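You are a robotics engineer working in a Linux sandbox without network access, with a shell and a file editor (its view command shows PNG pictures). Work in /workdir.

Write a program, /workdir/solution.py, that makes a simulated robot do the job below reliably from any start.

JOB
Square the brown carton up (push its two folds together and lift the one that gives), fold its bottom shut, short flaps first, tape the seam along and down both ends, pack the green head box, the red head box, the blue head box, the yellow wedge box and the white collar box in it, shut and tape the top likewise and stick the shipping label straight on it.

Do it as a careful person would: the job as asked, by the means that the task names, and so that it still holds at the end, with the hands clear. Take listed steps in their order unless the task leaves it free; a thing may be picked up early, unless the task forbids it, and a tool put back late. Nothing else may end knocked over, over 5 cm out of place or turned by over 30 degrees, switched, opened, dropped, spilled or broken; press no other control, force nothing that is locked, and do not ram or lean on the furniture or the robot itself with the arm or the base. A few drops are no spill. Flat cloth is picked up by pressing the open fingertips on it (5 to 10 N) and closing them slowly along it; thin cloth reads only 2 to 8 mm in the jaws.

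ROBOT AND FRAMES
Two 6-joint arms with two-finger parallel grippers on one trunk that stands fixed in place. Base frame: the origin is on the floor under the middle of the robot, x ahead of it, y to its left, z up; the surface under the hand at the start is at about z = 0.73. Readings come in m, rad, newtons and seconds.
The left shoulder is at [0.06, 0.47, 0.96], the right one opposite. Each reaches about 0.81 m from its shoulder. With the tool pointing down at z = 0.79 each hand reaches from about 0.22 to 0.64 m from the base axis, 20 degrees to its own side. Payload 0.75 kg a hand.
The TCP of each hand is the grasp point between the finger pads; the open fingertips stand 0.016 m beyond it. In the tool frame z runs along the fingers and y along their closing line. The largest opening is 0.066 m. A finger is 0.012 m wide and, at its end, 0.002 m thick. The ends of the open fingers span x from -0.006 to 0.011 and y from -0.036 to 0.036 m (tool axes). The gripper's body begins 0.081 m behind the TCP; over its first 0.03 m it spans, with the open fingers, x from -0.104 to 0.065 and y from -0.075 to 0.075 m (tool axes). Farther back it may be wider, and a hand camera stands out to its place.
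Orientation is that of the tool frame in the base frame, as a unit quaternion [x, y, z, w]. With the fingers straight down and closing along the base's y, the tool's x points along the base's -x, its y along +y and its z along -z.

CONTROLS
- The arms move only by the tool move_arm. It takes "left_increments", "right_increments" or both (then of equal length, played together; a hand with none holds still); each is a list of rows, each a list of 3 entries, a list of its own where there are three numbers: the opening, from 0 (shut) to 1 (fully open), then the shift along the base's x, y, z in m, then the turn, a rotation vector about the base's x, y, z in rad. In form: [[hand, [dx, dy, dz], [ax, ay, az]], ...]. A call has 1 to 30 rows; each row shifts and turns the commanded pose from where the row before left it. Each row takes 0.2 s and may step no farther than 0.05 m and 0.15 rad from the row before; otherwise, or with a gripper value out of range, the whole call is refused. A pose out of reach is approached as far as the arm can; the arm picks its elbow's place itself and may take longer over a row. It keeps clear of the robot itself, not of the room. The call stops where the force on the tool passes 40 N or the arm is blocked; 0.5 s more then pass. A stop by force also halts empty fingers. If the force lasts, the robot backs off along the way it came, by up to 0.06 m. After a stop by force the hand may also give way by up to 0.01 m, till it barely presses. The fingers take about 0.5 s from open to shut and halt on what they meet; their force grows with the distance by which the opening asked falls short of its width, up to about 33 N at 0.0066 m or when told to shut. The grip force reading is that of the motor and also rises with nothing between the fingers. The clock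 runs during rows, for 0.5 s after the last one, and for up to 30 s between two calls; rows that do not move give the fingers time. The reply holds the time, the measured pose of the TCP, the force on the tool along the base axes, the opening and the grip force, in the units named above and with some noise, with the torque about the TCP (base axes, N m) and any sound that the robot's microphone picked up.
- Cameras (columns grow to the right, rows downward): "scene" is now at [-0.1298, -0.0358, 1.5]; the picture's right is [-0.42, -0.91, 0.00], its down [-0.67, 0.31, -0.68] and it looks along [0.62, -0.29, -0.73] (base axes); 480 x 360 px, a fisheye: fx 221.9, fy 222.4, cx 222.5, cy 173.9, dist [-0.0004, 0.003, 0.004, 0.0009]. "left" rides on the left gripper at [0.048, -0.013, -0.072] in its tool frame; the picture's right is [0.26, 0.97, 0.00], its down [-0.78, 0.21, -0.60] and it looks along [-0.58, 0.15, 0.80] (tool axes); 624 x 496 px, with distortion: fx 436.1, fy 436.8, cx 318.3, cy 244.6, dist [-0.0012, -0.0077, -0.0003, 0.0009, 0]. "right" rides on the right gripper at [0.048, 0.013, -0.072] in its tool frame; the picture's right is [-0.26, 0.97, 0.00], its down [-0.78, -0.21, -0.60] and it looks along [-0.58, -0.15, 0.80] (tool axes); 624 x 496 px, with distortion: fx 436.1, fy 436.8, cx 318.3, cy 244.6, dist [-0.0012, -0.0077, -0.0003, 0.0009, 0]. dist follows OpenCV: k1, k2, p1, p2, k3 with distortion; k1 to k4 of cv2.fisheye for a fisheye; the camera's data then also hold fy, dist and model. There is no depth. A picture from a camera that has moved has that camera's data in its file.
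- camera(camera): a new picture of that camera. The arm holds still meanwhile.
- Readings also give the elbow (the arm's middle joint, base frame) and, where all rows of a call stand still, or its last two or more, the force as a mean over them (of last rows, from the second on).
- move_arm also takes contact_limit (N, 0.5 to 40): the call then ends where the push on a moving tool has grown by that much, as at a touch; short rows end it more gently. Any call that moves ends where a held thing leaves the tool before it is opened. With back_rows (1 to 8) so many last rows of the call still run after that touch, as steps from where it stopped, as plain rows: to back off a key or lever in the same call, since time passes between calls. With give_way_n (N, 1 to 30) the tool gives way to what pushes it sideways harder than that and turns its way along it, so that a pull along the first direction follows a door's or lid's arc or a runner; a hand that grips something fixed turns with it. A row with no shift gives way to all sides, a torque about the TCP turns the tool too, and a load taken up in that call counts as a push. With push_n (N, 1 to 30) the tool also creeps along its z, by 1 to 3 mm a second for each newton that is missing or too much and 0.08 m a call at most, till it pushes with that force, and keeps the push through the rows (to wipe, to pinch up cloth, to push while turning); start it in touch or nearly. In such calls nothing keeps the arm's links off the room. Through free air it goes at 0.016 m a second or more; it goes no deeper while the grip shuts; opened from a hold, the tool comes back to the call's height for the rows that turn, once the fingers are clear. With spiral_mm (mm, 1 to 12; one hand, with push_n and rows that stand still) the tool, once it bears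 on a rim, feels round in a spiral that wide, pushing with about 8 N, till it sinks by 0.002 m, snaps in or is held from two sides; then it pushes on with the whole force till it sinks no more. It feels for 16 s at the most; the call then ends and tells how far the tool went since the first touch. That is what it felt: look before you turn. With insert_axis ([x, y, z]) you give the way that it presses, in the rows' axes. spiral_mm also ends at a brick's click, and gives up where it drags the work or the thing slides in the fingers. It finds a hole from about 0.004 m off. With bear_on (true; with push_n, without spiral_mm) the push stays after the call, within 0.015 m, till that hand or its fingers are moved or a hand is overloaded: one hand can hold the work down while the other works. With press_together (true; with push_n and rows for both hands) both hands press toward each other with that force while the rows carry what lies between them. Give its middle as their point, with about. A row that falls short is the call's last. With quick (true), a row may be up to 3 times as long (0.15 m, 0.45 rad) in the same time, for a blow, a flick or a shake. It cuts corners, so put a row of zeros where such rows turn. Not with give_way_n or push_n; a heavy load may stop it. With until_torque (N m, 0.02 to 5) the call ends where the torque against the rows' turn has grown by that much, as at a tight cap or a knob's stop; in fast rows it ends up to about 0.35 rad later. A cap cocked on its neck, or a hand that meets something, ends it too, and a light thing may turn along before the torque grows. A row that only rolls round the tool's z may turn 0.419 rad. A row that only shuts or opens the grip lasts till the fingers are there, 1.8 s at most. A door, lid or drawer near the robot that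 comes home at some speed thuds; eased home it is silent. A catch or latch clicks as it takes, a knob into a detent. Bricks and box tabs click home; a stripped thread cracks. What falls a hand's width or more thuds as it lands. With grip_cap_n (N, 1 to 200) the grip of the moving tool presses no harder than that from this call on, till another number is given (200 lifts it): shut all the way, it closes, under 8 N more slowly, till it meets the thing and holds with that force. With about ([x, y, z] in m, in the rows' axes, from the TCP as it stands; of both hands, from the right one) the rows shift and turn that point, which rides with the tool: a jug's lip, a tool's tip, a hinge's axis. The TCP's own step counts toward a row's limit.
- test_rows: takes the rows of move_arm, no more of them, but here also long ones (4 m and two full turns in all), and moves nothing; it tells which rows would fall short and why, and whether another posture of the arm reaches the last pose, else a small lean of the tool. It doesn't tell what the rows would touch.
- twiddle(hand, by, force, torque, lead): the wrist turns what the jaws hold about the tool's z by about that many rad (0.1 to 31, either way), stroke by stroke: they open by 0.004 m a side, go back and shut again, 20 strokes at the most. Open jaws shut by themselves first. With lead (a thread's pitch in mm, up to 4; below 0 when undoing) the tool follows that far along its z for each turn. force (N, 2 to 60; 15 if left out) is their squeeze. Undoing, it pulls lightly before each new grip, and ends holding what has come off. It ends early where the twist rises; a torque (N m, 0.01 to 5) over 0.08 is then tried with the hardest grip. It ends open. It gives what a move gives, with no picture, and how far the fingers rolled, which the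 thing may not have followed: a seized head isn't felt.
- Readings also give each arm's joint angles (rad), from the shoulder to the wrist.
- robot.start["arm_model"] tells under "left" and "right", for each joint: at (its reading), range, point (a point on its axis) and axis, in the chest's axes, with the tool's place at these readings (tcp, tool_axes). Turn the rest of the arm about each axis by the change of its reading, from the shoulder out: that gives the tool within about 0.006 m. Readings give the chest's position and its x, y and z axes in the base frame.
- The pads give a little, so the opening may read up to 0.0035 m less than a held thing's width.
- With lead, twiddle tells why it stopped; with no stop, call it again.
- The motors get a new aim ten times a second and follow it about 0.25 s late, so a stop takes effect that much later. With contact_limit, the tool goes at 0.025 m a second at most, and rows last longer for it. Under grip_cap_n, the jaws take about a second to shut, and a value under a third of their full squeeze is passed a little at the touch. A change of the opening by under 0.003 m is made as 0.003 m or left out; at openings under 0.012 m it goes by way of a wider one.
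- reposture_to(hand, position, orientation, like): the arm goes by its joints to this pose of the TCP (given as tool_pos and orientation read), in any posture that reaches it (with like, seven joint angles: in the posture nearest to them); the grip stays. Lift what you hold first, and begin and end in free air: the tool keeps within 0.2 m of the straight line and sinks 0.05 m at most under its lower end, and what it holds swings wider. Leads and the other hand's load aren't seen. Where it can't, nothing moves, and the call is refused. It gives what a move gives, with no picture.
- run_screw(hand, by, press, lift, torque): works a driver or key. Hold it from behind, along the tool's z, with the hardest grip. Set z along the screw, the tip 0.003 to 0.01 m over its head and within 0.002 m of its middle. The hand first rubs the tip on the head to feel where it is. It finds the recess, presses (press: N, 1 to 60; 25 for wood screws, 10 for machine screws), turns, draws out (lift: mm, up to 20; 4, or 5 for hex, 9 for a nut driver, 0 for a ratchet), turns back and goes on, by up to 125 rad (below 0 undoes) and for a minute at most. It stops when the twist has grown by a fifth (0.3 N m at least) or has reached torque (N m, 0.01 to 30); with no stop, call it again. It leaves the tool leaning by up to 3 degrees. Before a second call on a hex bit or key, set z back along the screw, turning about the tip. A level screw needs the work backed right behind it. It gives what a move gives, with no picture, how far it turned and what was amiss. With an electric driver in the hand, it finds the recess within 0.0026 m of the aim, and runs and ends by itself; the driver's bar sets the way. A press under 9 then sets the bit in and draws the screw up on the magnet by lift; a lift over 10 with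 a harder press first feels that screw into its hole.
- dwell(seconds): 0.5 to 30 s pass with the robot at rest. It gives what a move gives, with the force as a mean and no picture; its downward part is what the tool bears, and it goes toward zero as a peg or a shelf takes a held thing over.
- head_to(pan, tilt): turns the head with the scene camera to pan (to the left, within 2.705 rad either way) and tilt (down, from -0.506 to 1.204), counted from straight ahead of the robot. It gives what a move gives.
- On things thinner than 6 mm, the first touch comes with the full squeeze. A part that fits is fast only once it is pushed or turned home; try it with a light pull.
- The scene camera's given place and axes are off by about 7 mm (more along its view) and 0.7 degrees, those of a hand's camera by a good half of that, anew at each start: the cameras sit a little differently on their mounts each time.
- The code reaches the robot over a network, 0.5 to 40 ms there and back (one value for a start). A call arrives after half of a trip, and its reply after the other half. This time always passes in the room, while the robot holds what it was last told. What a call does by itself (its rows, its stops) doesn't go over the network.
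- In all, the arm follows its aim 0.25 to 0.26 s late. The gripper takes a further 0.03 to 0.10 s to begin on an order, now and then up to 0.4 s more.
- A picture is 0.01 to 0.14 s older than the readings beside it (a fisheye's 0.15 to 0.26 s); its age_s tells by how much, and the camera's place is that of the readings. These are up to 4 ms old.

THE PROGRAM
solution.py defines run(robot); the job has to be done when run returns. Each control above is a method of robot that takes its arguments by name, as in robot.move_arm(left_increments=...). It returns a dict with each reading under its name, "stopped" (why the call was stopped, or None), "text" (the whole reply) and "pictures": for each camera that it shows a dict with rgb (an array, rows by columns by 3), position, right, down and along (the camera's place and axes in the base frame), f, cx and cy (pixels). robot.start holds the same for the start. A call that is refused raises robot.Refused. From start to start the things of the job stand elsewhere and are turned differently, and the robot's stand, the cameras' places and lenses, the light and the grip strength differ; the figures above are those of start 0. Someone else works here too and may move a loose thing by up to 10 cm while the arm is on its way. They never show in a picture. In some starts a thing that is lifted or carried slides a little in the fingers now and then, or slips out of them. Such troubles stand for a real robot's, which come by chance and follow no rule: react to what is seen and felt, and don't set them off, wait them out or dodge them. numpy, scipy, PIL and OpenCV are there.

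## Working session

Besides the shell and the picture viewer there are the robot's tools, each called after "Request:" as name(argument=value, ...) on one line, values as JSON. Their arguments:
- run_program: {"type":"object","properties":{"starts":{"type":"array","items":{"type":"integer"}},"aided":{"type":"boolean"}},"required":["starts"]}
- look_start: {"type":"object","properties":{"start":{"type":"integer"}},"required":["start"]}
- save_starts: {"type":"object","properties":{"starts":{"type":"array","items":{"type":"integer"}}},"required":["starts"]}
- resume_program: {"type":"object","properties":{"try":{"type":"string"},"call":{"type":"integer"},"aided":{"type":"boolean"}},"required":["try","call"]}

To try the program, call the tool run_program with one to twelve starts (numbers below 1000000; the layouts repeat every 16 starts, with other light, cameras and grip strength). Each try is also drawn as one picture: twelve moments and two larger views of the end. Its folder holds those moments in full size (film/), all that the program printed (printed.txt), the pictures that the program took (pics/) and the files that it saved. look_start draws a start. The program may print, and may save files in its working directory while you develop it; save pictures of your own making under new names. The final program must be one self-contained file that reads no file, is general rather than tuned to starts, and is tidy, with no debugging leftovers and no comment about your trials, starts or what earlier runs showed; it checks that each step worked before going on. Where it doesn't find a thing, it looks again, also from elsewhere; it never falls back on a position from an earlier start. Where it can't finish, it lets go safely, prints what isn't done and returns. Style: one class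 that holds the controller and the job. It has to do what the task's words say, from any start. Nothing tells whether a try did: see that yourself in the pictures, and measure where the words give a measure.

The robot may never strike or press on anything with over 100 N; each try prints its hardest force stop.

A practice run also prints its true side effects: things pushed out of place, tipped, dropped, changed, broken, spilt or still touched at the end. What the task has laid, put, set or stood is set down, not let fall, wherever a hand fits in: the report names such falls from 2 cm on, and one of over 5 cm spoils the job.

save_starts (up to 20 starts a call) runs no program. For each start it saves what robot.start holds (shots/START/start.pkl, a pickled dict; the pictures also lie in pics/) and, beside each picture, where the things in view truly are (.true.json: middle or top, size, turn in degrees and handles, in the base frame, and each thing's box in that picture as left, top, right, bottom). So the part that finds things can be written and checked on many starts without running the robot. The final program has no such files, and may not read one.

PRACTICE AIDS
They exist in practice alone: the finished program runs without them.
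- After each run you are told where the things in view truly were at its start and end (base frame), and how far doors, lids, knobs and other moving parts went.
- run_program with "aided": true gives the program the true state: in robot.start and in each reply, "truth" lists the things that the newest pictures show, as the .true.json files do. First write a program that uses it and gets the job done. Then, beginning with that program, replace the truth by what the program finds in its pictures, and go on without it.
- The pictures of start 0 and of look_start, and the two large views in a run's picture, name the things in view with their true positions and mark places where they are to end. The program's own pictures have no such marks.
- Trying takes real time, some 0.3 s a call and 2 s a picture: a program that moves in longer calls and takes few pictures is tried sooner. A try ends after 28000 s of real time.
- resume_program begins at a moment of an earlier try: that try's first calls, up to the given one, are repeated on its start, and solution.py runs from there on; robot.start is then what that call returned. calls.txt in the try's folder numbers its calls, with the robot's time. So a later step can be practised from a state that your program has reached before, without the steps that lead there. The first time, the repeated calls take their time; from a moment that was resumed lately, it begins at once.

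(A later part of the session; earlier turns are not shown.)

Request:
run_program(starts=[0], aided=true)

```text
start 0: the program ran to its end; ended at 21 s after 23 calls; force stops 0; side effects: none; picture: runs/003_start0/film.png
truly, at the start (base frame, m): brown carton middle [0.355, -0.14, 0.732], turned -90.0 degrees; green head box middle [0.464, 0.138, 0.745], turned -101.0 degrees; brown carton inside top [0.313, -0.14, 0.808], turned -90.0 degrees; red head box middle [0.269, 0.167, 0.746], turned -108.0 degrees; blue head box middle [0.437, 0.229, 0.747], turned -171.0 degrees; yellow wedge box middle [0.625, 0.069, 0.745], turned 177.0 degrees; white collar box middle [0.55, 0.196, 0.744], turned 10.0 degrees; shipping label middle [0.585, -0.045, 0.805], turned -90.0 degrees; brown carton left wall middle [0.355, -0.105, 0.738], turned to 2.0 degrees (shut 90.0, open 0.0); brown carton left bottom flap middle [0.273, -0.105, 0.738], turned to 0.0 degrees (shut 90.0, open 0.0); brown carton front bottom flap middle [0.269, -0.14, 0.732], turned to 0.0 degrees (shut 90.0, open 0.0); brown carton left top flap middle [0.437, -0.105, 0.738], turned to 0.0 degrees (shut 90.0, open 0.0); brown carton back bottom flap middle [0.269, -0.29, 0.741], turned to 0.0 degrees (shut 90.0, open 0.0); brown carton back wall middle [0.355, -0.29, 0.741], turned to 178.0 degrees (shut 90.0, open 0.0); brown carton front top flap middle [0.441, -0.14, 0.732], turned to 0.0 degrees (shut 90.0, open 0.0); brown carton back top flap middle [0.441, -0.29, 0.741], turned to 0.0 degrees (shut 90.0, open 0.0)
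truly, at the end (base frame, m): green head box middle [0.464, 0.138, 0.745], turned -101.0 degrees; brown carton inside top [0.313, -0.14, 0.808], turned -90.0 degrees; red head box middle [0.269, 0.167, 0.746], turned -108.0 degrees; blue head box middle [0.437, 0.229, 0.747], turned -171.0 degrees; yellow wedge box middle [0.625, 0.069, 0.745], turned 177.0 degrees; white collar box middle [0.55, 0.196, 0.744], turned 10.0 degrees; shipping label middle [0.585, -0.045, 0.805], turned -90.0 degrees; label feeder middle [0.611, -0.045, 0.767], turned -90.0 degrees; red tape gun middle [0.409, -0.551, 0.759], turned 10.0 degrees; brown carton right top flap middle [0.437, -0.325, 0.734], turned to -0.0 degrees (shut 90.0, open 0.0); brown carton back top flap middle [0.441, -0.29, 0.741], turned to 0.0 degrees (shut 90.0, open 0.0); brown carton back wall middle [0.355, -0.29, 0.741], turned to 178.0 degrees (shut 90.0, open 0.0); brown carton left top flap middle [0.437, -0.105, 0.738], turned to 0.0 degrees (shut 90.0, open 0.0); brown carton back bottom flap middle [0.269, -0.29, 0.741], turned to 0.0 degrees (shut 90.0, open 0.0); brown carton front top flap middle [0.441, -0.14, 0.732], turned to 0.0 degrees (shut 90.0, open 0.0); brown carton left wall middle [0.355, -0.105, 0.738], turned to 2.0 degrees (shut 90.0, open 0.0)
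truly, parts that move: brown carton left wall turns from 90 (shut) to 0 (open) degrees: 2 at the start, 2 to 2 on the way, 2 at the end; brown carton left bottom flap turns from 90 (shut) to 0 (open) degrees: 0 at the start, 0 to 0 on the way, 0 at the end; brown carton front bottom flap turns from 90 (shut) to 0 (open) degrees: 0 at the start, 0 to 0 on the way, 0 at the end; brown carton left top flap turns from 90 (shut) to 0 (open) degrees: 0 at the start, 0 to 0 on the way, 0 at the end; brown carton back bottom flap turns from 90 (shut) to 0 (open) degrees: 0 at the start, 0 to 0 on the way, 0 at the end; brown carton back wall turns from 90 (shut) to 0 (open) degrees: 178 at the start, 178 to 178 on the way, 178 at the end; brown carton front top flap turns from 90 (shut) to 0 (open) degrees: 0 at the start, 0 to 0 on the way, 0 at the end; brown carton back top flap turns from 90 (shut) to 0 (open) degrees: 0 at the start, 0 to 0 on the way, 0 at the end
', 'printed.txt', 'pics']
right n 6 err [-0.0016  0.0044 -0.0004] [0.011 0.012 0.004] None [] 1.75
time_s: 1.8
left_tool_pos: [0.3365, 0.1077, 0.9849]
left_orientation: [0.002, 1.0, 0.012, -0.008]
left_wrist_force: [-2.2, 2.7, -1.3]
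left_torque: [-0.06, -0.05, 0.01]
left_width: 0.066
left_grip_force: 0.1
left_joint angles: [0.92, 0.368, 0.0, 1.316, -0.002, 1.487, 0.916]
left_elbow: [0.159, 0.3401, 1.2192]
right_tool_pos: [0.4184, -0.3556, 0.9796]
right_orientation: [0.0, 0.956, 0.006, 0.295]
right_wrist_force: [3.2, 1.4, 0.2]
right_torque: [0.05, 0.01, -0.05]
right_width: 0.066
right_grip_force: 0.0
right_joint angles: [0.428, -0.209, 0.0, 2.196, -0.387, 0.632, 0.679]
right_elbow: [0.056, -0.472, 1.2659]
right joints allow a turn about the tool's z of: [2.269, -3.665]
chest position: [-0.0001, 0.0001, 0.9598]
chest axes: [[1.0, 0.0, 0.0], [0.0, 1.0, 0.0], [0.0, 0.0, 1.0]]
head pan, tilt: [-0.435, 0.824]
taken dict_keys(['stopped', 'text', 'taken', 'truth', 'pictures']) 1.7733452320098877
right n 2 err [ 0.0024 -0.002   0.0014] [-0.004 -0.007  0.005] None [] 0.83
right n 4 err [-0.0069 -0.006  -0.003 ] [-0.009  0.003  0.001] None [] 1.06
right n 7 err [0.0011 0.007  0.0026] [ 0.011 -0.006 -0.009] None [] 1.91
right n 3 err [-0.0021  0.0014  0.0013] [-0.001  0.009 -0.006] None [] 1.19
right n 12 err [ 0.0043 -0.0058 -0.0045] [-0.028  0.026  0.007] None [] 2.64
right n 3 err [0.0032 0.001  0.0073] [ 0.014 -0.017 -0.   ] None [] 0.98
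right n 12 err [-0.0065  0.0005 -0.0112] [0.    0.026 0.008] None [] 2.27
left n 6 err [-0.0605  0.0348  0.0189] [0.    0.002 0.   ] None [] 1.32
left n 3 err [0.0034 0.0031 0.0029] [-0.004  0.005 -0.003] None [] 0.94
left n 9 err [-0.0029  0.0006 -0.0042] [-0.011  0.019  0.003] None [] 1.71
time_s: 20.6
left_tool_pos: [0.5469, 0.1003, 0.8358]
left_orientation: [0.497, 0.863, -0.054, 0.069]
left_wrist_force: [-6.3, 4.3, 1.3]
left_torque: [0.0, 0.0, 0.07]
left_width: 0.066
left_grip_force: 0.1
left_joint angles: [0.62, 0.998, 0.0, 0.707, 0.098, 1.288, -0.447]
left_elbow: [0.2921, 0.3048, 1.0731]
right_tool_pos: [0.4142, -0.4198, 0.9405]
right_orientation: [-0.003, 1.0, 0.001, -0.01]
right_wrist_force: [-0.2, 0.4, -1.8]
right_torque: [-0.02, 0.04, -0.06]
right_width: 0.066
right_grip_force: 0.1
right_joint angles: [0.138, 0.084, 0.0, 1.876, 0.005, 1.204, 0.127]
right_elbow: [0.1441, -0.458, 1.2539]
chest position: [-0.0001, 0.0001, 0.9598]
chest axes: [[1.0, 0.0, 0.0], [0.0, 1.0, 0.0], [0.0, 0.0, 1.0]]
head pan, tilt: [-0.4, 0.998]
```

```bash
cd /workdir; ls -R runs/003_start0; head -3 runs/003_start0/printed.txt; cat runs/003_start0/calls.txt; cat > mont.py <<'E'
import sys, cv2, numpy as np, os
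# mont.py out cols scale [rot] files...
out,cols,scale=sys.argv[1],int(sys.argv[2]),float(sys.argv[3])
fs=sys.argv[4:]
rot=False
if fs[0]=='rot': rot=True; fs=fs[1:]
ims=[]
for f in fs:
    im=cv2.imread(f)
    if rot and 'scene' not in f: im=im[::-1,::-1].copy()
    im=cv2.resize(im,None,fx=scale,fy=scale,interpolation=cv2.INTER_CUBIC if scale>1 else cv2.INTER_AREA)
    g=min(2.2,max(1,235/np.percentile(im,99)))
    im=np.clip(im*g,0,255).astype(np.uint8)
    cv2.putText(im,os.path.basename(f)[:-4],(3,14),0,0.5,(0,255,255),1)
    ims.append(im)
H=max(i.shape[0] for i in ims);W=max(i.shape[1] for i in ims)
rows=(len(ims)+cols-1)//cols
M=np.zeros((rows*H,cols*W,3),np.uint8)
for k,i in enumerate(ims): M[k//cols*H:k//cols*H+i.shape[0],k%cols*W:k%cols*W+i.shape[1]]=i
cv2.imwrite(out,M)
E
python3 mont.py tmp/a.png 3 1 rot runs/003_start0/pics/0[0-9][1-9]*.png runs/003_start0/pics/0[1-9]0*.png
```

```text
runs/003_start0:
calls.txt
film
film.png
pics
printed.txt
solution.py

runs/003_start0/film:
00_0s.png
01_0s.png
02_6s.png
03_6s.png
04_11s.png
05_11s.png
06_17s.png
07_17s.png
08_21s.png
09_21s.png
10_21s.png
11_21s.png

runs/003_start0/pics:
000_left.json
000_left.png
000_right.json
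000_right.png
000_scene.json
000_scene.png
002_right.json
002_right.png
004_right.json
004_right.png
006_right.json
006_right.png
009_right.json
009_right.png
011_right.json
011_right.png
013_right.json
013_right.png
016_right.json
016_right.png
019_left.json
019_left.png
022_left.json
022_left.png
024_left.json
024_left.png
026_scene.json
026_scene.png
/workdir/runs/003_start0 ['.link', 'solution.py', 'printed.txt', 'pics']
right n 6 err [-0.0016  0.0044 -0.0004] [0.011 0.012 0.004] None [] 1.75
time_s: 1.8
1 1.8 s move_arm
2 1.8 s camera
3 2.7 s move_arm
4 2.7 s camera
5 4.0 s move_arm
6 4.0 s camera
7 6.0 s move_arm
8 6.0 s camera
9 7.1 s move_arm
10 7.1 s camera
11 10.2 s move_arm
12 10.2 s camera
13 11.3 s move_arm
14 11.3 s camera
15 14.2 s move_arm
16 15.9 s move_arm
17 15.9 s camera
18 17.1 s move_arm
19 17.1 s camera
20 19.5 s move_arm
21 19.5 s camera
22 20.6 s head_to
23 20.6 s camera[ WARN:0@0.282] global loadsave.cpp:275 findDecoder imread_('runs/003_start0/pics/0[1-9]0*.png'): can't open/read file: check file path/integrity
Traceback (most recent call last):
  File "/workdir/mont.py", line 10, in <module>
    if rot and 'scene' not in f: im=im[::-1,::-1].copy()
                                    ~~^^^^^^^^^^^
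TypeError: 'NoneType' object is not subscriptable
```

View /workdir/runs/003_start0/film.png

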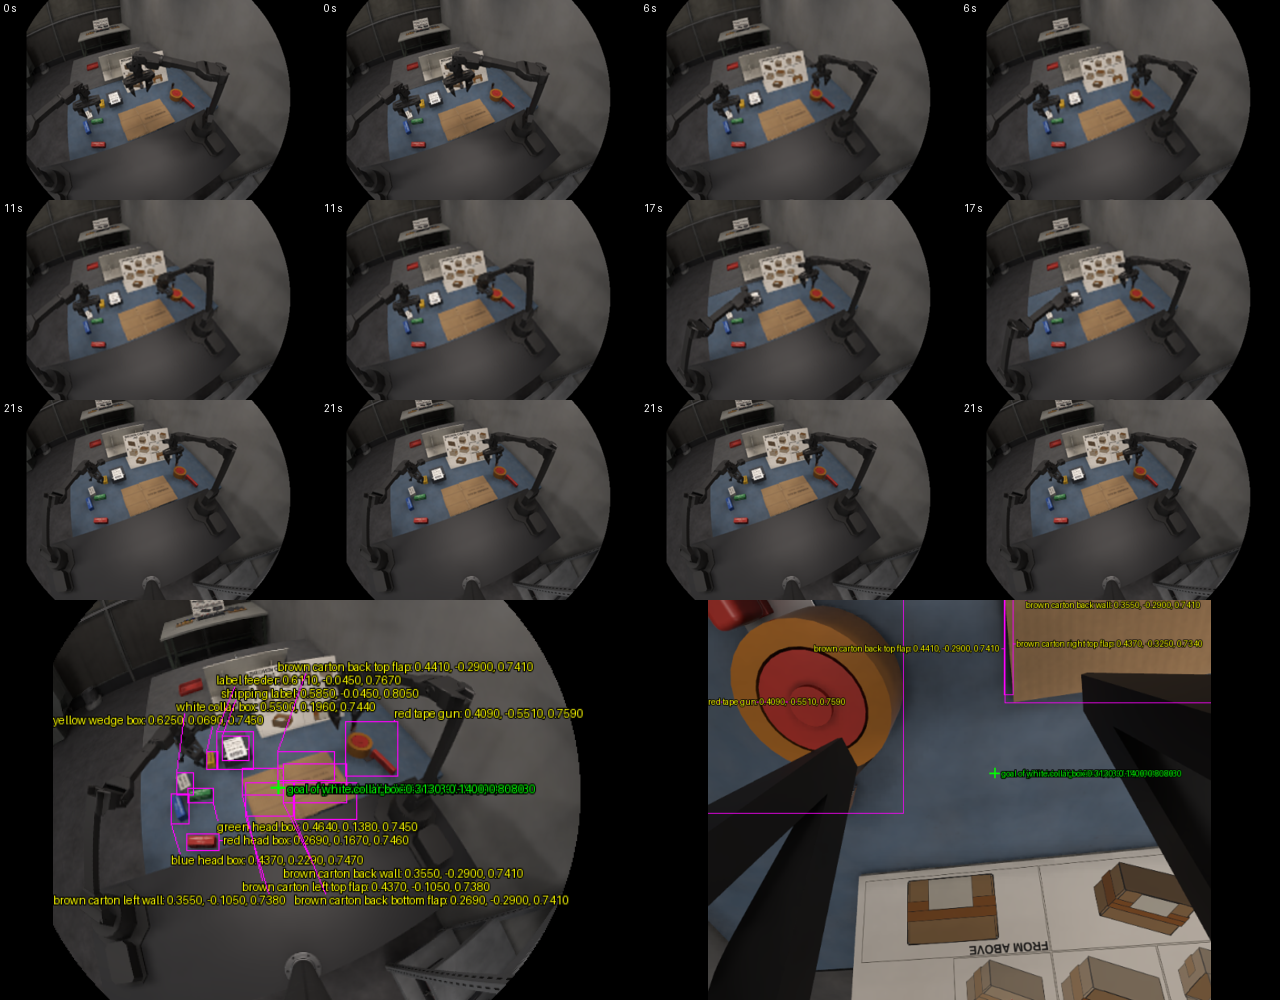

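View /workdir/tmp/a.png

```text
The path /workdir/tmp/a.png does not exist. Please provide a valid path.
```

```bash
cd /workdir; python3 mont.py tmp/a.png 3 1 rot runs/003_start0/pics/{002,004,006,009,011,013,016}_right.png runs/003_start0/pics/{019,022}_left.png;  python3 mont.py tmp/b.png 2 1.6 rot runs/003_start0/pics/{002,004}_right.png
```

```text
(no output)
```

View /workdir/tmp/a.png

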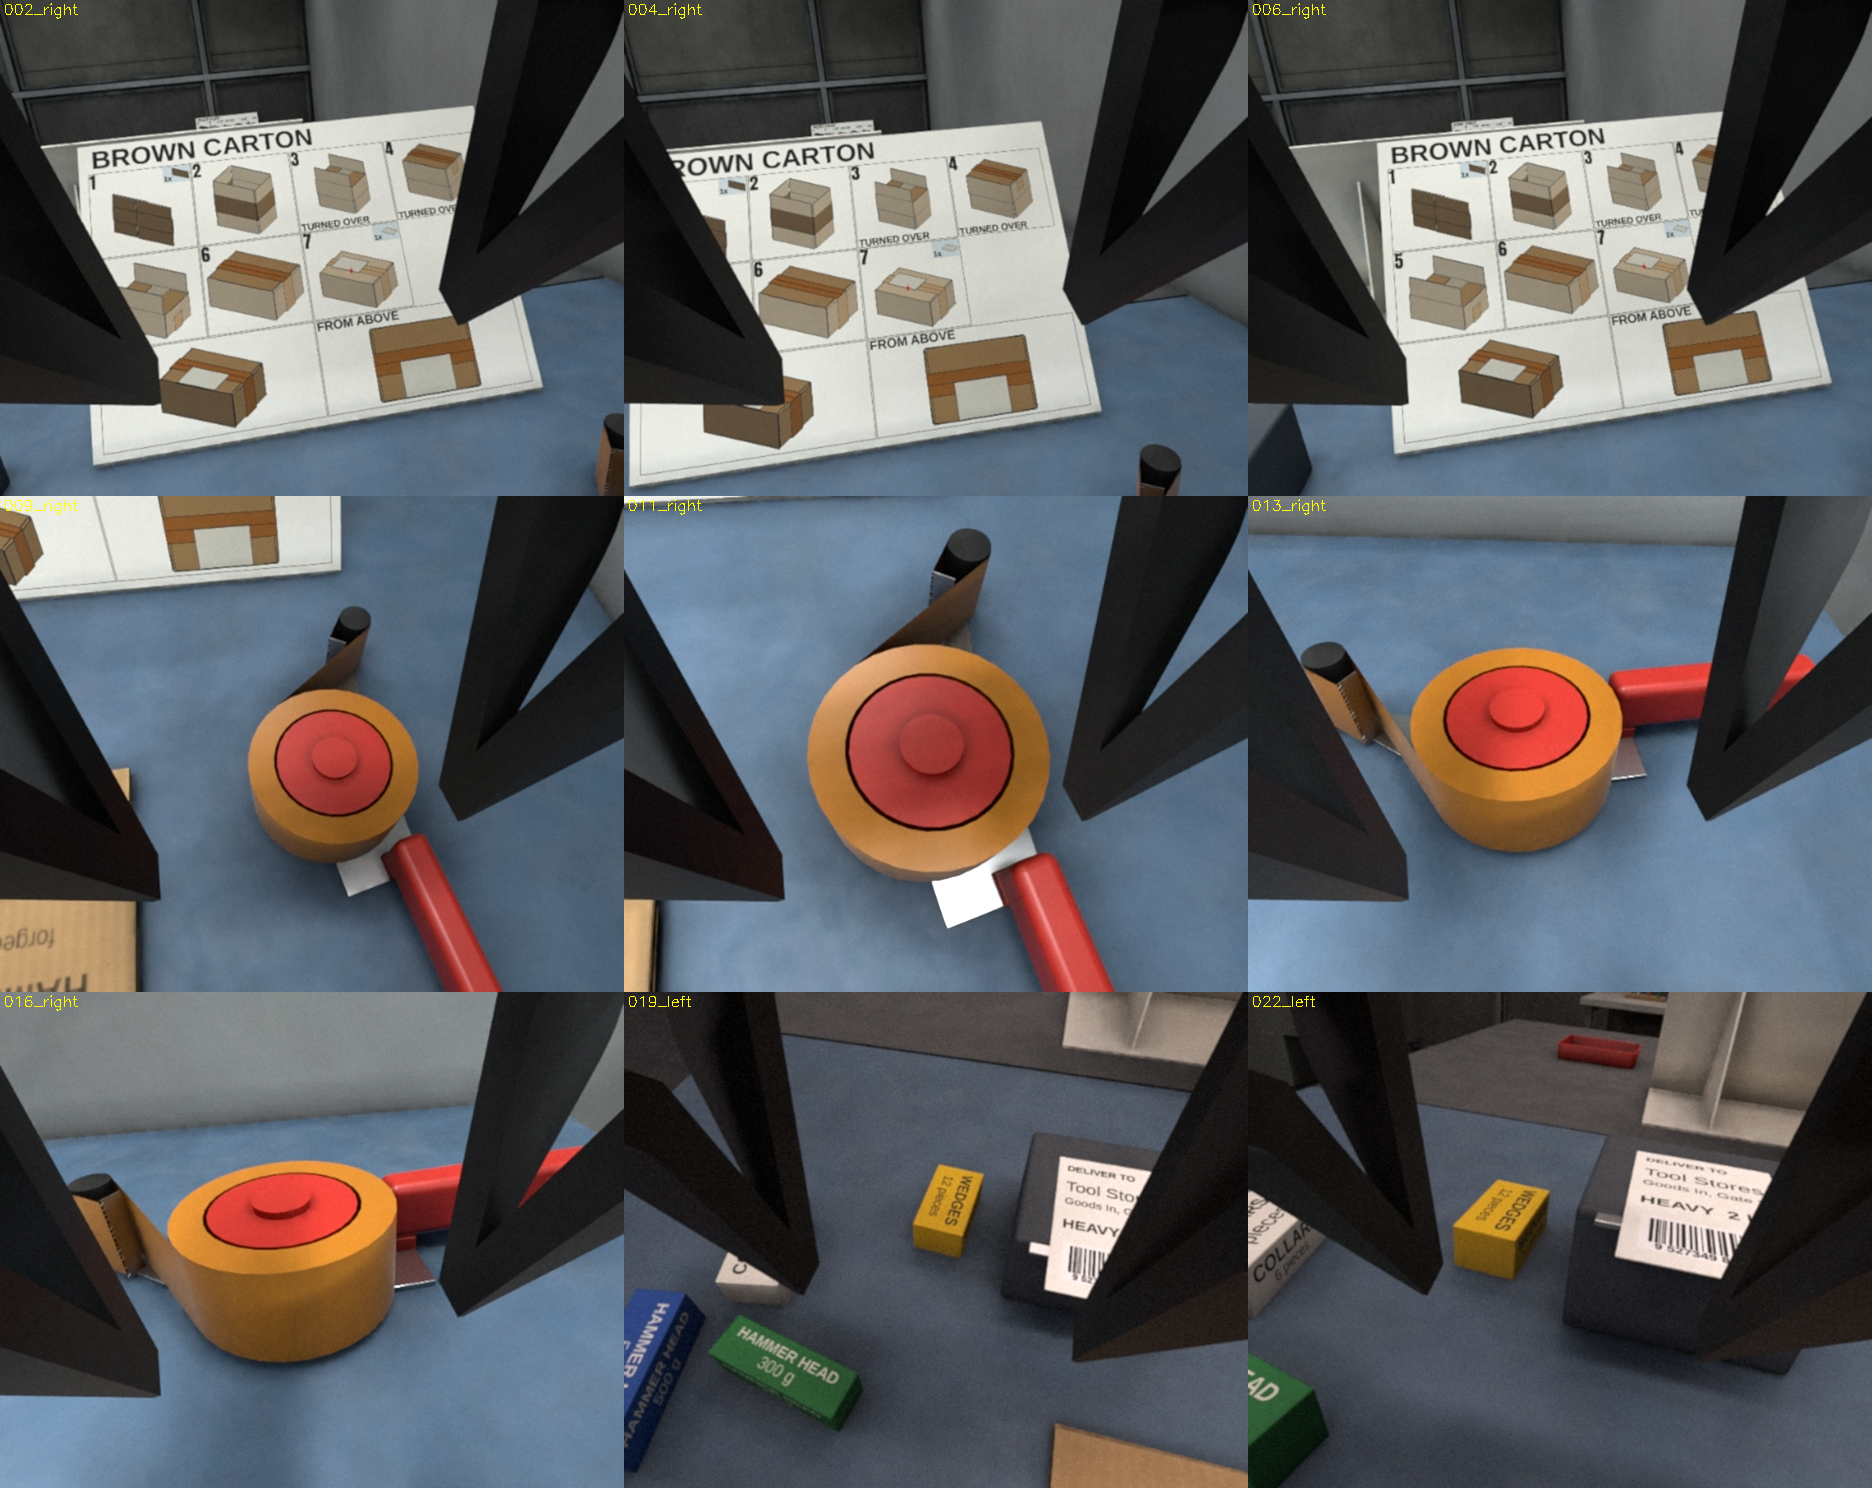

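```bash
cd /workdir; cat > solution.py <<'E'
import numpy as np, time, os, json
from scipy.spatial.transform import Rotation as Rot
def run(robot):
    st={'r':robot.start}
    def pose(h):
        r=st['r']; return np.array(r[h+'_tool_pos']), Rot.from_quat(r[h+'_orientation'])
    def go(h,p,R,g=1.0):
        p0,R0=pose(h)
        d=np.array(p)-p0; a=(R*R0.inv()).as_rotvec()
        n=int(max(np.linalg.norm(d)/0.04,np.linalg.norm(a)/0.12))+1
        t=time.time()
        r=robot.move_arm(**{h+'_increments':[[g,list(d/n),list(a/n)]]*n})
        st['r']=r
        p1,R1=pose(h)
        print(h,'n',n,'err',np.round(p1-p,4),np.round((R1*R.inv()).as_rotvec(),3),r['stopped'],list(r['pictures']),round(time.time()-t,2),r[h+'_joint angles'])
        return r
    seen=set()
    def cam(h):
        r=robot.camera(camera=h)
        for t in r['truth']['things'] if isinstance(r['truth'],dict) else r['truth']:
            if t['name'] not in seen and 'carton ' not in t['name']: seen.add(t['name']); print(t)
    D=Rot.from_quat([0,1,0,0])
    def R(yaw,pitch=0): return Rot.from_euler('z',yaw,degrees=True)*Rot.from_euler('y',-pitch,degrees=True)*D
    go('right',[0.58,-0.38,0.97],R(0,25)); cam('right')
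    go('right',[0.58,-0.47,0.97],R(0,25)); cam('right')
    go('right',[0.58,-0.46,0.86],R(0,15)); cam('right')
    go('right',[0.58,-0.34,0.86],R(0,15)); cam('right')
    go('right',[0.53,-0.45,0.88],R(-90,0)); 
    go('right',[0.53,-0.45,0.80],R(-90,0)); cam('right')
    go('right',[0.54,-0.52,0.85],R(-90,-25)); cam('right')
    go('right',[0.56,-0.49,0.85],R(-150,0)); 
    go('right',[0.56,-0.49,0.80],R(-150,0)); cam('right')
    go('right',[0.56,-0.51,0.88],R(-150,0)); 
    go('right',[0.44,-0.51,0.92],R(0,0)); 
    go('right',[0.50,-0.53,0.86],R(0,-35)); cam('right')
    go('right',[0.46,-0.58,0.90],R(60,0)); 
    go('right',[0.48,-0.60,0.82],R(60,0)); cam('right')
    go('right',[0.40,-0.58,0.90],R(60,0)); 
    go('right',[0.32,-0.60,0.84],R(60,-10)); cam('right')
    go('right',[0.36,-0.55,0.95],R(0,-35)); cam('right')
    go('left',[0.56,0.05,0.90],R(-90,0)); cam('left')
    go('left',[0.53,0.06,0.81],R(-90,10)); cam('left')
    go('left',[0.53,0.06,0.90],R(-45,10)); 
    go('left',[0.49,-0.03,0.80],R(0,25)); cam('left')
    # rest behaviour of the command
    for i in range(4):
        r=robot.move_arm(left_increments=[[1,[0,0,0],[0,0,0]]]); print(r['left_tool_pos'],r['left_wrist_force'])
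    for i in range(8):
        r=robot.move_arm(left_increments=[[1,[0,0,0.002],[0,0,0]]]); print(r['left_tool_pos'],r['left_wrist_force'])
    for i in range(8):
        r=robot.move_arm(left_increments=[[1,[0,0,-0.002],[0,0,0]]]); print(r['left_tool_pos'],r['left_wrist_force'])
    print(robot.test_rows(left_increments=[[1,[0,-0.3,0],[0,0,0]],[1,[0,-0.3,0],[0,0,0]]]))
E
```

```text
(no output)
```

Request:
run_program(starts=[0], aided=true)

```text
start 0: the program ran to its end; ended at 54 s after 56 calls; force stops 0; side effects: none; picture: runs/004_start0/film.png
truly, at the start (base frame, m): brown carton middle [0.355, -0.14, 0.732], turned -90.0 degrees; green head box middle [0.464, 0.138, 0.745], turned -101.0 degrees; brown carton inside top [0.313, -0.14, 0.808], turned -90.0 degrees; red head box middle [0.269, 0.167, 0.746], turned -108.0 degrees; blue head box middle [0.437, 0.229, 0.747], turned -171.0 degrees; yellow wedge box middle [0.625, 0.069, 0.745], turned 177.0 degrees; white collar box middle [0.55, 0.196, 0.744], turned 10.0 degrees; shipping label middle [0.585, -0.045, 0.805], turned -90.0 degrees; brown carton left wall middle [0.355, -0.105, 0.738], turned to 2.0 degrees (shut 90.0, open 0.0); brown carton left bottom flap middle [0.273, -0.105, 0.738], turned to 0.0 degrees (shut 90.0, open 0.0); brown carton front bottom flap middle [0.269, -0.14, 0.732], turned to 0.0 degrees (shut 90.0, open 0.0); brown carton left top flap middle [0.437, -0.105, 0.738], turned to 0.0 degrees (shut 90.0, open 0.0); brown carton back bottom flap middle [0.269, -0.29, 0.741], turned to 0.0 degrees (shut 90.0, open 0.0); brown carton back wall middle [0.355, -0.29, 0.741], turned to 178.0 degrees (shut 90.0, open 0.0); brown carton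 front top flap middle [0.441, -0.14, 0.732], turned to 0.0 degrees (shut 90.0, open 0.0); brown carton back top flap middle [0.441, -0.29, 0.741], turned to 0.0 degrees (shut 90.0, open 0.0)
truly, at the end (base frame, m): green head box middle [0.464, 0.138, 0.745], turned -101.0 degrees; brown carton inside top [0.313, -0.14, 0.808], turned -90.0 degrees; red head box middle [0.269, 0.167, 0.746], turned -108.0 degrees; blue head box middle [0.437, 0.229, 0.747], turned -171.0 degrees; yellow wedge box middle [0.625, 0.069, 0.745], turned 177.0 degrees; white collar box middle [0.55, 0.196, 0.744], turned 10.0 degrees; shipping label middle [0.585, -0.045, 0.805], turned -90.0 degrees; brown carton left top flap middle [0.437, -0.105, 0.738], turned to 0.0 degrees (shut 90.0, open 0.0); label feeder middle [0.611, -0.045, 0.767], turned -90.0 degrees; brown carton left wall middle [0.355, -0.105, 0.738], turned to 2.0 degrees (shut 90.0, open 0.0); red tape gun middle [0.409, -0.551, 0.759], turned 10.0 degrees; brown carton left bottom flap middle [0.273, -0.105, 0.738], turned to 0.0 degrees (shut 90.0, open 0.0); brown carton front bottom flap middle [0.269, -0.14, 0.732], turned to 0.0 degrees (shut 90.0, open 0.0); brown carton back top flap middle [0.441, -0.29, 0.741], turned to 0.0 degrees (shut 90.0, open 0.0); brown carton back wall middle [0.355, -0.29, 0.741], turned to 178.0 degrees (shut 90.0, open 0.0); brown carton right bottom flap middle [0.272, -0.325, 0.734], turned to -0.0 degrees (shut 90.0, open 0.0)
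truly, parts that move: brown carton left wall turns from 90 (shut) to 0 (open) degrees: 2 at the start, 2 to 2 on the way, 2 at the end; brown carton left bottom flap turns from 90 (shut) to 0 (open) degrees: 0 at the start, 0 to 0 on the way, 0 at the end; brown carton front bottom flap turns from 90 (shut) to 0 (open) degrees: 0 at the start, 0 to 0 on the way, 0 at the end; brown carton left top flap turns from 90 (shut) to 0 (open) degrees: 0 at the start, 0 to 0 on the way, 0 at the end; brown carton back bottom flap turns from 90 (shut) to 0 (open) degrees: 0 at the start, 0 to 0 on the way, 0 at the end; brown carton back wall turns from 90 (shut) to 0 (open) degrees: 178 at the start, 178 to 178 on the way, 178 at the end; brown carton front top flap turns from 90 (shut) to 0 (open) degrees: 0 at the start, 0 to 0 on the way, 0 at the end; brown carton back top flap turns from 90 (shut) to 0 (open) degrees: 0 at the start, 0 to 0 on the way, 0 at the end
 0.033, 0.033], 'yaw': -108.0, 'tilt': 0, 'foot_top_z': [0.73, 0.763]}, {'name': 'blue head box', 'centre': [0.437, 0.229, 0.747], 'size': [0.104, 0.035, 0.035], 'yaw': -171.0, 'tilt': 0, 'foot_top_z': [0.73, 0.765]}, {'name': 'yellow wedge box', 'centre': [0.625, 0.069, 0.745], 'size': [0.07, 0.04, 0.03], 'yaw': 177.0, 'tilt': 0, 'foot_top_z': [0.73, 0.76]}, {'name': 'white collar box', 'centre': [0.55, 0.196, 0.744], 'size': [0.08, 0.045, 0.028], 'yaw': 10.0, 'tilt': 0, 'foot_top_z': [0.73, 0.758]}, {'name': 'shipping label', 'centre': [0.585, -0.045, 0.805], 'size': [0.076, 0.114, 0.0], 'yaw': -90.0, 'tilt': 0, 'foot_top_z': [0.804, 0.806]}, {'name': 'brown carton left top flap', 'centre': [0.437, -0.105, 0.738], 'handles': [[0.467, -0.105, 0.738]], 'moves': 'turns', 'axis': [0.0, 1.0, -0.03], 'pivot': [0.399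, -0.105, 0.738], 'now': 0.0, 'shut_open': [90.0, 0.0]}, {'name': 'label feeder', 'centre': [0.611, -0.045, 0.767], 'size': [0.12, 0.118, 0.075], 'yaw': -90.0, 'tilt': 0, 'foot_top_z': [0.73, 0.805]}, {'name': 'brown carton left wall', 'centre': [0.355, -0.105, 0.738], 'moves': 'turns', 'axis': [-1.0, 0.0, 0.0], 'pivot': [0.355, -0.18, 0.739], 'now': 2.0, 'shut_open': [90.0, 0.0]}, {'name': 'red tape gun', 'centre': [0.409, -0.551, 0.759], 'size': [0.307, 0.125, 0.058], 'yaw': 10.0, 'tilt': 0, 'foot_top_z': [0.73, 0.788], 'handles': [[0.32, -0.584, 0.759]]}, {'name': 'brown carton left bottom flap', 'centre': [0.273, -0.105, 0.738], 'handles': [[0.243, -0.129, 0.739]], 'moves': 'turns', 'axis': [0.0, -1.0, 0.03], 'pivot': [0.311, -0.105, 0.738], 'now': 0.0, 'shut_open': [90.0, 0.0]}, {'name': 'brown carton front bottom flap', 'centre': [0.269, -0.14, 0.732], 'handles': [[0.239, -0.104, 0.732]], 'moves': 'turns', 'axis': [0.0, 1.0, 0.0], 'pivot': [0.307, -0.14, 0.732], 'now': 0.0, 'shut_open': [90.0, 0.0]}, {'name': 'brown carton back top flap', 'centre': [0.441, -0.29, 0.741], 'handles': [[0.471, -0.29, 0.741]], 'moves': 'turns', 'axis': [0.0, 1.0, 0.0], 'pivot': [0.403, -0.29, 0.741], 'now': 0.0, 'shut_open': [90.0, 0.0]}, {'name': 'brown carton back wall', 'centre': [0.355, -0.29, 0.741], 'moves': 'turns', 'axis': [-1.0, 0.0, 0.0], 'pivot': [0.355, -0.4, 0.739], 'now': 178.0, 'shut_open': [90.0, 0.0]}, {'name': 'brown carton right bottom flap', 'centre': [0.272, -0.325, 0.734], 'handles': [[0.243, -0.301, 0.734]], 'moves': 'turns', 'axis': [0.0, 1.0, -0.03], 'pivot': [0.311, -0.325, 0.734], 'now': -0.0, 'shut_open': [90.0, 0.0]}], 'pictures': {}}
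```

```bash
cd /workdir; R=$(ls -d runs/* | tail -1); cat $R/printed.txt; F=($(ls $R/pics/*.png | tail -n +4)); python3 mont.py tmp/a.png 3 1 rot ${F[@]:4};  python3 mont.py tmp/b.png 2 1.3 rot ${F[@]:0:4}
```

```text
right n 9 err [-0.0072  0.     -0.0027] [ 0.006  0.019 -0.001] None [] 2.62 [0.202, 0.321, 0.0, 1.506, -0.094, 0.908, 0.246]
{'name': 'brown carton', 'centre': [0.355, -0.14, 0.732], 'size': [0.22, 0.096, 0.004], 'yaw': -90.0, 'tilt': 0, 'foot_top_z': [0.73, 0.733]}
{'name': 'green head box', 'centre': [0.464, 0.138, 0.745], 'size': [0.092, 0.03, 0.03], 'yaw': -101.0, 'tilt': 0, 'foot_top_z': [0.73, 0.76]}
{'name': 'red head box', 'centre': [0.269, 0.167, 0.746], 'size': [0.098, 0.033, 0.033], 'yaw': -108.0, 'tilt': 0, 'foot_top_z': [0.73, 0.763]}
{'name': 'blue head box', 'centre': [0.437, 0.229, 0.747], 'size': [0.104, 0.035, 0.035], 'yaw': -171.0, 'tilt': 0, 'foot_top_z': [0.73, 0.765]}
{'name': 'yellow wedge box', 'centre': [0.625, 0.069, 0.745], 'size': [0.07, 0.04, 0.03], 'yaw': 177.0, 'tilt': 0, 'foot_top_z': [0.73, 0.76]}
{'name': 'white collar box', 'centre': [0.55, 0.196, 0.744], 'size': [0.08, 0.045, 0.028], 'yaw': 10.0, 'tilt': 0, 'foot_top_z': [0.73, 0.758]}
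{'name': 'shipping label', 'centre': [0.585, -0.045, 0.805], 'size': [0.076, 0.114, 0.0], 'yaw': -90.0, 'tilt': 0, 'foot_top_z': [0.804, 0.806]}
{'name': 'red tape gun', 'centre': [0.409, -0.551, 0.759], 'size': [0.307, 0.125, 0.058], 'yaw': 10.0, 'tilt': 0, 'foot_top_z': [0.73, 0.788], 'handles': [[0.32, -0.584, 0.759]]}
right n 3 err [ 0.0065  0.0004 -0.0014] [ 0.003 -0.001  0.005] None [] 1.39 [-0.002, 0.323, 0.0, 1.504, 0.007, 0.878, -0.009]
right n 3 err [-0.0032 -0.0031  0.0065] [ 0.004 -0.021 -0.001] None [] 1.44 [0.012, 0.494, 0.0, 1.553, 0.002, 0.813, 0.012]
right n 4 err [-0.0034  0.0013 -0.0074] [-0.005  0.013  0.009] None [] 1.56 [0.276, 0.586, 0.0, 1.435, -0.089, 0.883, 0.312]
{'name': 'label feeder', 'centre': [0.611, -0.045, 0.767], 'size': [0.12, 0.118, 0.075], 'yaw': -90.0, 'tilt': 0, 'foot_top_z': [0.73, 0.805]}
right n 14 err [ 0.0031  0.0022 -0.0049] [-0.027  0.033  0.006] None [] 4.27 [0.058, 0.531, 0.0, 1.431, -0.026, 1.216, 1.63]
right n 2 err [0.0028 0.0014 0.0162] [-0.001 -0.021 -0.011] None [] 1.25 [0.045, 0.588, 0.0, 1.55, -0.002, 0.984, 1.63]
right n 4 err [-0.0039 -0.002  -0.0077] [ 0.001  0.013 -0.013] None [] 1.37 [-0.279, 0.656, 0.0, 1.393, 0.442, 1.258, 1.133]
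right n 10 err [-0.0003 -0.0018  0.0004] [-0.015  0.01   0.017] None [] 2.98 [-0.038, 0.634, 0.0, 1.337, -0.014, 1.18, 2.567]
right n 2 err [0.0041 0.0007 0.006 ] [-0.004 -0.009  0.003] None [] 1.11 [-0.038, 0.703, 0.0, 1.368, -0.002, 1.058, 2.576]
right n 2 err [-0.0068  0.0027 -0.0178] [ 0.006  0.033 -0.006] None [] 1.15 [-0.077, 0.614, 0.0, 1.328, 0.003, 1.232, 2.545]
right n 22 err [ 0.0093 -0.0001  0.0101] [ 0.03   0.066 -0.006] None [] 5.11 [-0.113, 0.229, 0.0, 1.716, 0.023, 1.267, -0.115]
right n 5 err [-0.0036 -0.0019  0.0029] [ 0.006 -0.008  0.005] None [] 2.4 [-0.112, 0.855, 0.0, 1.002, -0.066, 1.887, -0.12]
right n 10 err [ 0.0034  0.0018 -0.0046] [ 0.014  0.015 -0.004] None [] 2.73 [-0.267, 0.319, 0.0, 1.702, 0.01, 1.136, -1.318]
right n 3 err [-0.0008  0.002   0.0087] [ 0.006 -0.018  0.002] None [] 1.41 [-0.302, 0.471, 0.0, 1.71, 0.014, 0.946, -1.36]
right n 3 err [ 0.0031 -0.0011 -0.0034] [-0.003  0.005  0.007] None [] 1.31 [-0.311, 0.147, 0.0, 1.953, -0.007, 1.045, -1.363]
right n 3 err [-0.0014  0.0013  0.0011] [0.008 0.002 0.011] None [] 1.43 [-0.347, 0.086, 0.0, 2.288, -0.23, 0.815, -1.243]
right n 10 err [-0.0047 -0.0043 -0.0007] [-0.016  0.022  0.001] None [] 2.93 [-0.194, 0.3, 0.0, 1.677, -0.133, 1.784, -0.178]
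left n 14 err [-0.0839  0.0191  0.0283] [0.007 0.027 0.565] None [] 2.9 [0.761, 1.061, 0.0, 0.262, 0.019, 1.84, -0.243]
left n 5 err [-0.0014  0.0039 -0.0027] [-0.004  0.017  0.004] None [] 1.52 [0.667, 1.185, 0.0, 0.433, 0.15, 1.428, -0.915]
left n 7 err [ 0.0034  0.0014 -0.0067] [ 0.015 -0.009 -0.055] None [] 2.33 [0.71, 1.143, 0.0, 0.225, 0.003, 1.604, -0.131]
left n 8 err [0.0026 0.0105 0.0098] [ 0.034  0.015 -0.072] None [] 2.33 [0.949, 1.232, 0.0, 0.377, -0.354, 1.297, 0.925]
[0.4927, -0.0195, 0.8097] [-0.3, 1.8, 0.9]
[0.4926, -0.0195, 0.8097] [-0.3, 1.5, 0.7]
[0.4926, -0.0196, 0.8096] [-0.4, 2.1, 1.7]
[0.4927, -0.0198, 0.8095] [0.7, -0.6, -0.5]
[0.4919, -0.0186, 0.8093] [-4.1, 6.2, 0.0]
[0.4926, -0.0193, 0.8135] [-5.4, 5.9, 0.6]
[0.4926, -0.0193, 0.8126] [2.3, -3.2, -0.7]
[0.492, -0.0183, 0.8123] [-1.7, 2.2, 0.1]
[0.4921, -0.0187, 0.8167] [-3.7, 5.5, 1.4]
[0.4927, -0.0192, 0.8191] [-2.2, 2.6, 0.5]
[0.4923, -0.0187, 0.819] [-3.2, 2.7, 0.2]
[0.4927, -0.0187, 0.8242] [-3.2, 4.2, 0.1]
[0.493, -0.0192, 0.8245] [-1.8, 3.0, 2.0]
[0.4932, -0.0198, 0.8212] [1.5, -2.2, 0.7]
[0.4923, -0.0193, 0.8147] [3.4, -3.7, -0.2]
[0.491, -0.0179, 0.8097] [-2.0, 1.8, -0.2]
[0.4917, -0.0189, 0.8096] [2.8, -4.3, 0.4]
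[0.4919, -0.0196, 0.8089] [2.5, -4.3, -0.1]
[0.4912, -0.0186, 0.8038] [3.2, -4.4, -1.0]
[0.4919, -0.0194, 0.8085] [-3.2, 4.0, -0.3]
{'stopped': None, 'text': 'left hand would fall short: row 1, 2 (row 1: joint 2 at its end (1 is at the shoulder); short by 0.299 m and 0.0 rad; no clear posture reaches the last pose from here)', 'left hand would fall short': 'row 1, 2 (row 1: joint 2 at its end (1 is at the shoulder); short by 0.299 m and 0.0 rad; no clear posture reaches the last pose from here)', 'truth': [{'name': 'green head box', 'centre': [0.464, 0.138, 0.745], 'size': [0.092, 0.03, 0.03], 'yaw': -101.0, 'tilt': 0, 'foot_top_z': [0.73, 0.76]}, {'name': 'brown carton inside', 'top': [0.313, -0.14, 0.808], 'size': [0.208, 0.138], 'yaw': -90.0}, {'name': 'red head box', 'centre': [0.269, 0.167, 0.746], 'size': [0.098, 0.033, 0.033], 'yaw': -108.0, 'tilt': 0, 'foot_top_z': [0.73, 0.763]}, {'name': 'blue head box', 'centre': [0.437, 0.229, 0.747], 'size': [0.104, 0.035, 0.035], 'yaw': -171.0, 'tilt': 0, 'foot_top_z': [0.73, 0.765]}, {'name': 'yellow wedge box', 'centre': [0.625, 0.069, 0.745], 'size': [0.07, 0.04, 0.03], 'yaw': 177.0, 'tilt': 0, 'foot_top_z': [0.73, 0.76]}, {'name': 'white collar box', 'centre': [0.55, 0.196, 0.744], 'size': [0.08, 0.045, 0.028], 'yaw': 10.0, 'tilt': 0, 'foot_top_z': [0.73, 0.758]}, {'name': 'shipping label', 'centre': [0.585, -0.045, 0.805], 'size': [0.076, 0.114, 0.0], 'yaw': -90.0, 'tilt': 0, 'foot_top_z': [0.804, 0.806]}, {'name': 'brown carton left top flap', 'centre': [0.437, -0.105, 0.738], 'handles': [[0.467, -0.105, 0.738]], 'moves': 'turns', 'axis': [0.0, 1.0, -0.03], 'pivot': [0.399, -0.105, 0.738], 'now': 0.0, 'shut_open': [90.0, 0.0]}, {'name': 'label feeder', 'centre': [0.611, -0.045, 0.767], 'size': [0.12, 0.118, 0.075], 'yaw':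 -90.0, 'tilt': 0, 'foot_top_z': [0.73, 0.805]}, {'name': 'brown carton left wall', 'centre': [0.355, -0.105, 0.738], 'moves': 'turns', 'axis': [-1.0, 0.0, 0.0], 'pivot': [0.355, -0.18, 0.739], 'now': 2.0, 'shut_open': [90.0, 0.0]}, {'name': 'red tape gun', 'centre': [0.409, -0.551, 0.759], 'size': [0.307, 0.125, 0.058], 'yaw': 10.0, 'tilt': 0, 'foot_top_z': [0.73, 0.788], 'handles': [[0.32, -0.584, 0.759]]}, {'name': 'brown carton left bottom flap', 'centre': [0.273, -0.105, 0.738], 'handles': [[0.243, -0.129, 0.739]], 'moves': 'turns', 'axis': [0.0, -1.0, 0.03], 'pivot': [0.311, -0.105, 0.738], 'now': 0.0, 'shut_open': [90.0, 0.0]}, {'name': 'brown carton front bottom flap', 'centre': [0.269, -0.14, 0.732], 'handles': [[0.239, -0.104, 0.732]], 'moves': 'turns', 'axis': [0.0, 1.0, 0.0], 'pivot': [0.307, -0.14, 0.732], 'now': 0.0, 'shut_open': [90.0, 0.0]}, {'name': 'brown carton back top flap', 'centre': [0.441, -0.29, 0.741], 'handles': [[0.471, -0.29, 0.741]], 'moves': 'turns', 'axis': [0.0, 1.0, 0.0], 'pivot': [0.403, -0.29, 0.741], 'now': 0.0, 'shut_open': [90.0, 0.0]}, {'name': 'brown carton back wall', 'centre': [0.355, -0.29, 0.741], 'moves': 'turns', 'axis': [-1.0, 0.0, 0.0], 'pivot': [0.355, -0.4, 0.739], 'now': 178.0, 'shut_open': [90.0, 0.0]}, {'name': 'brown carton right bottom flap', 'centre': [0.272, -0.325, 0.734], 'handles': [[0.243, -0.301, 0.734]], 'moves': 'turns', 'axis': [0.0, 1.0, -0.03], 'pivot': [0.311, -0.325, 0.734], 'now': -0.0, 'shut_open': [90.0, 0.0]}], 'pictures': {}}
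```

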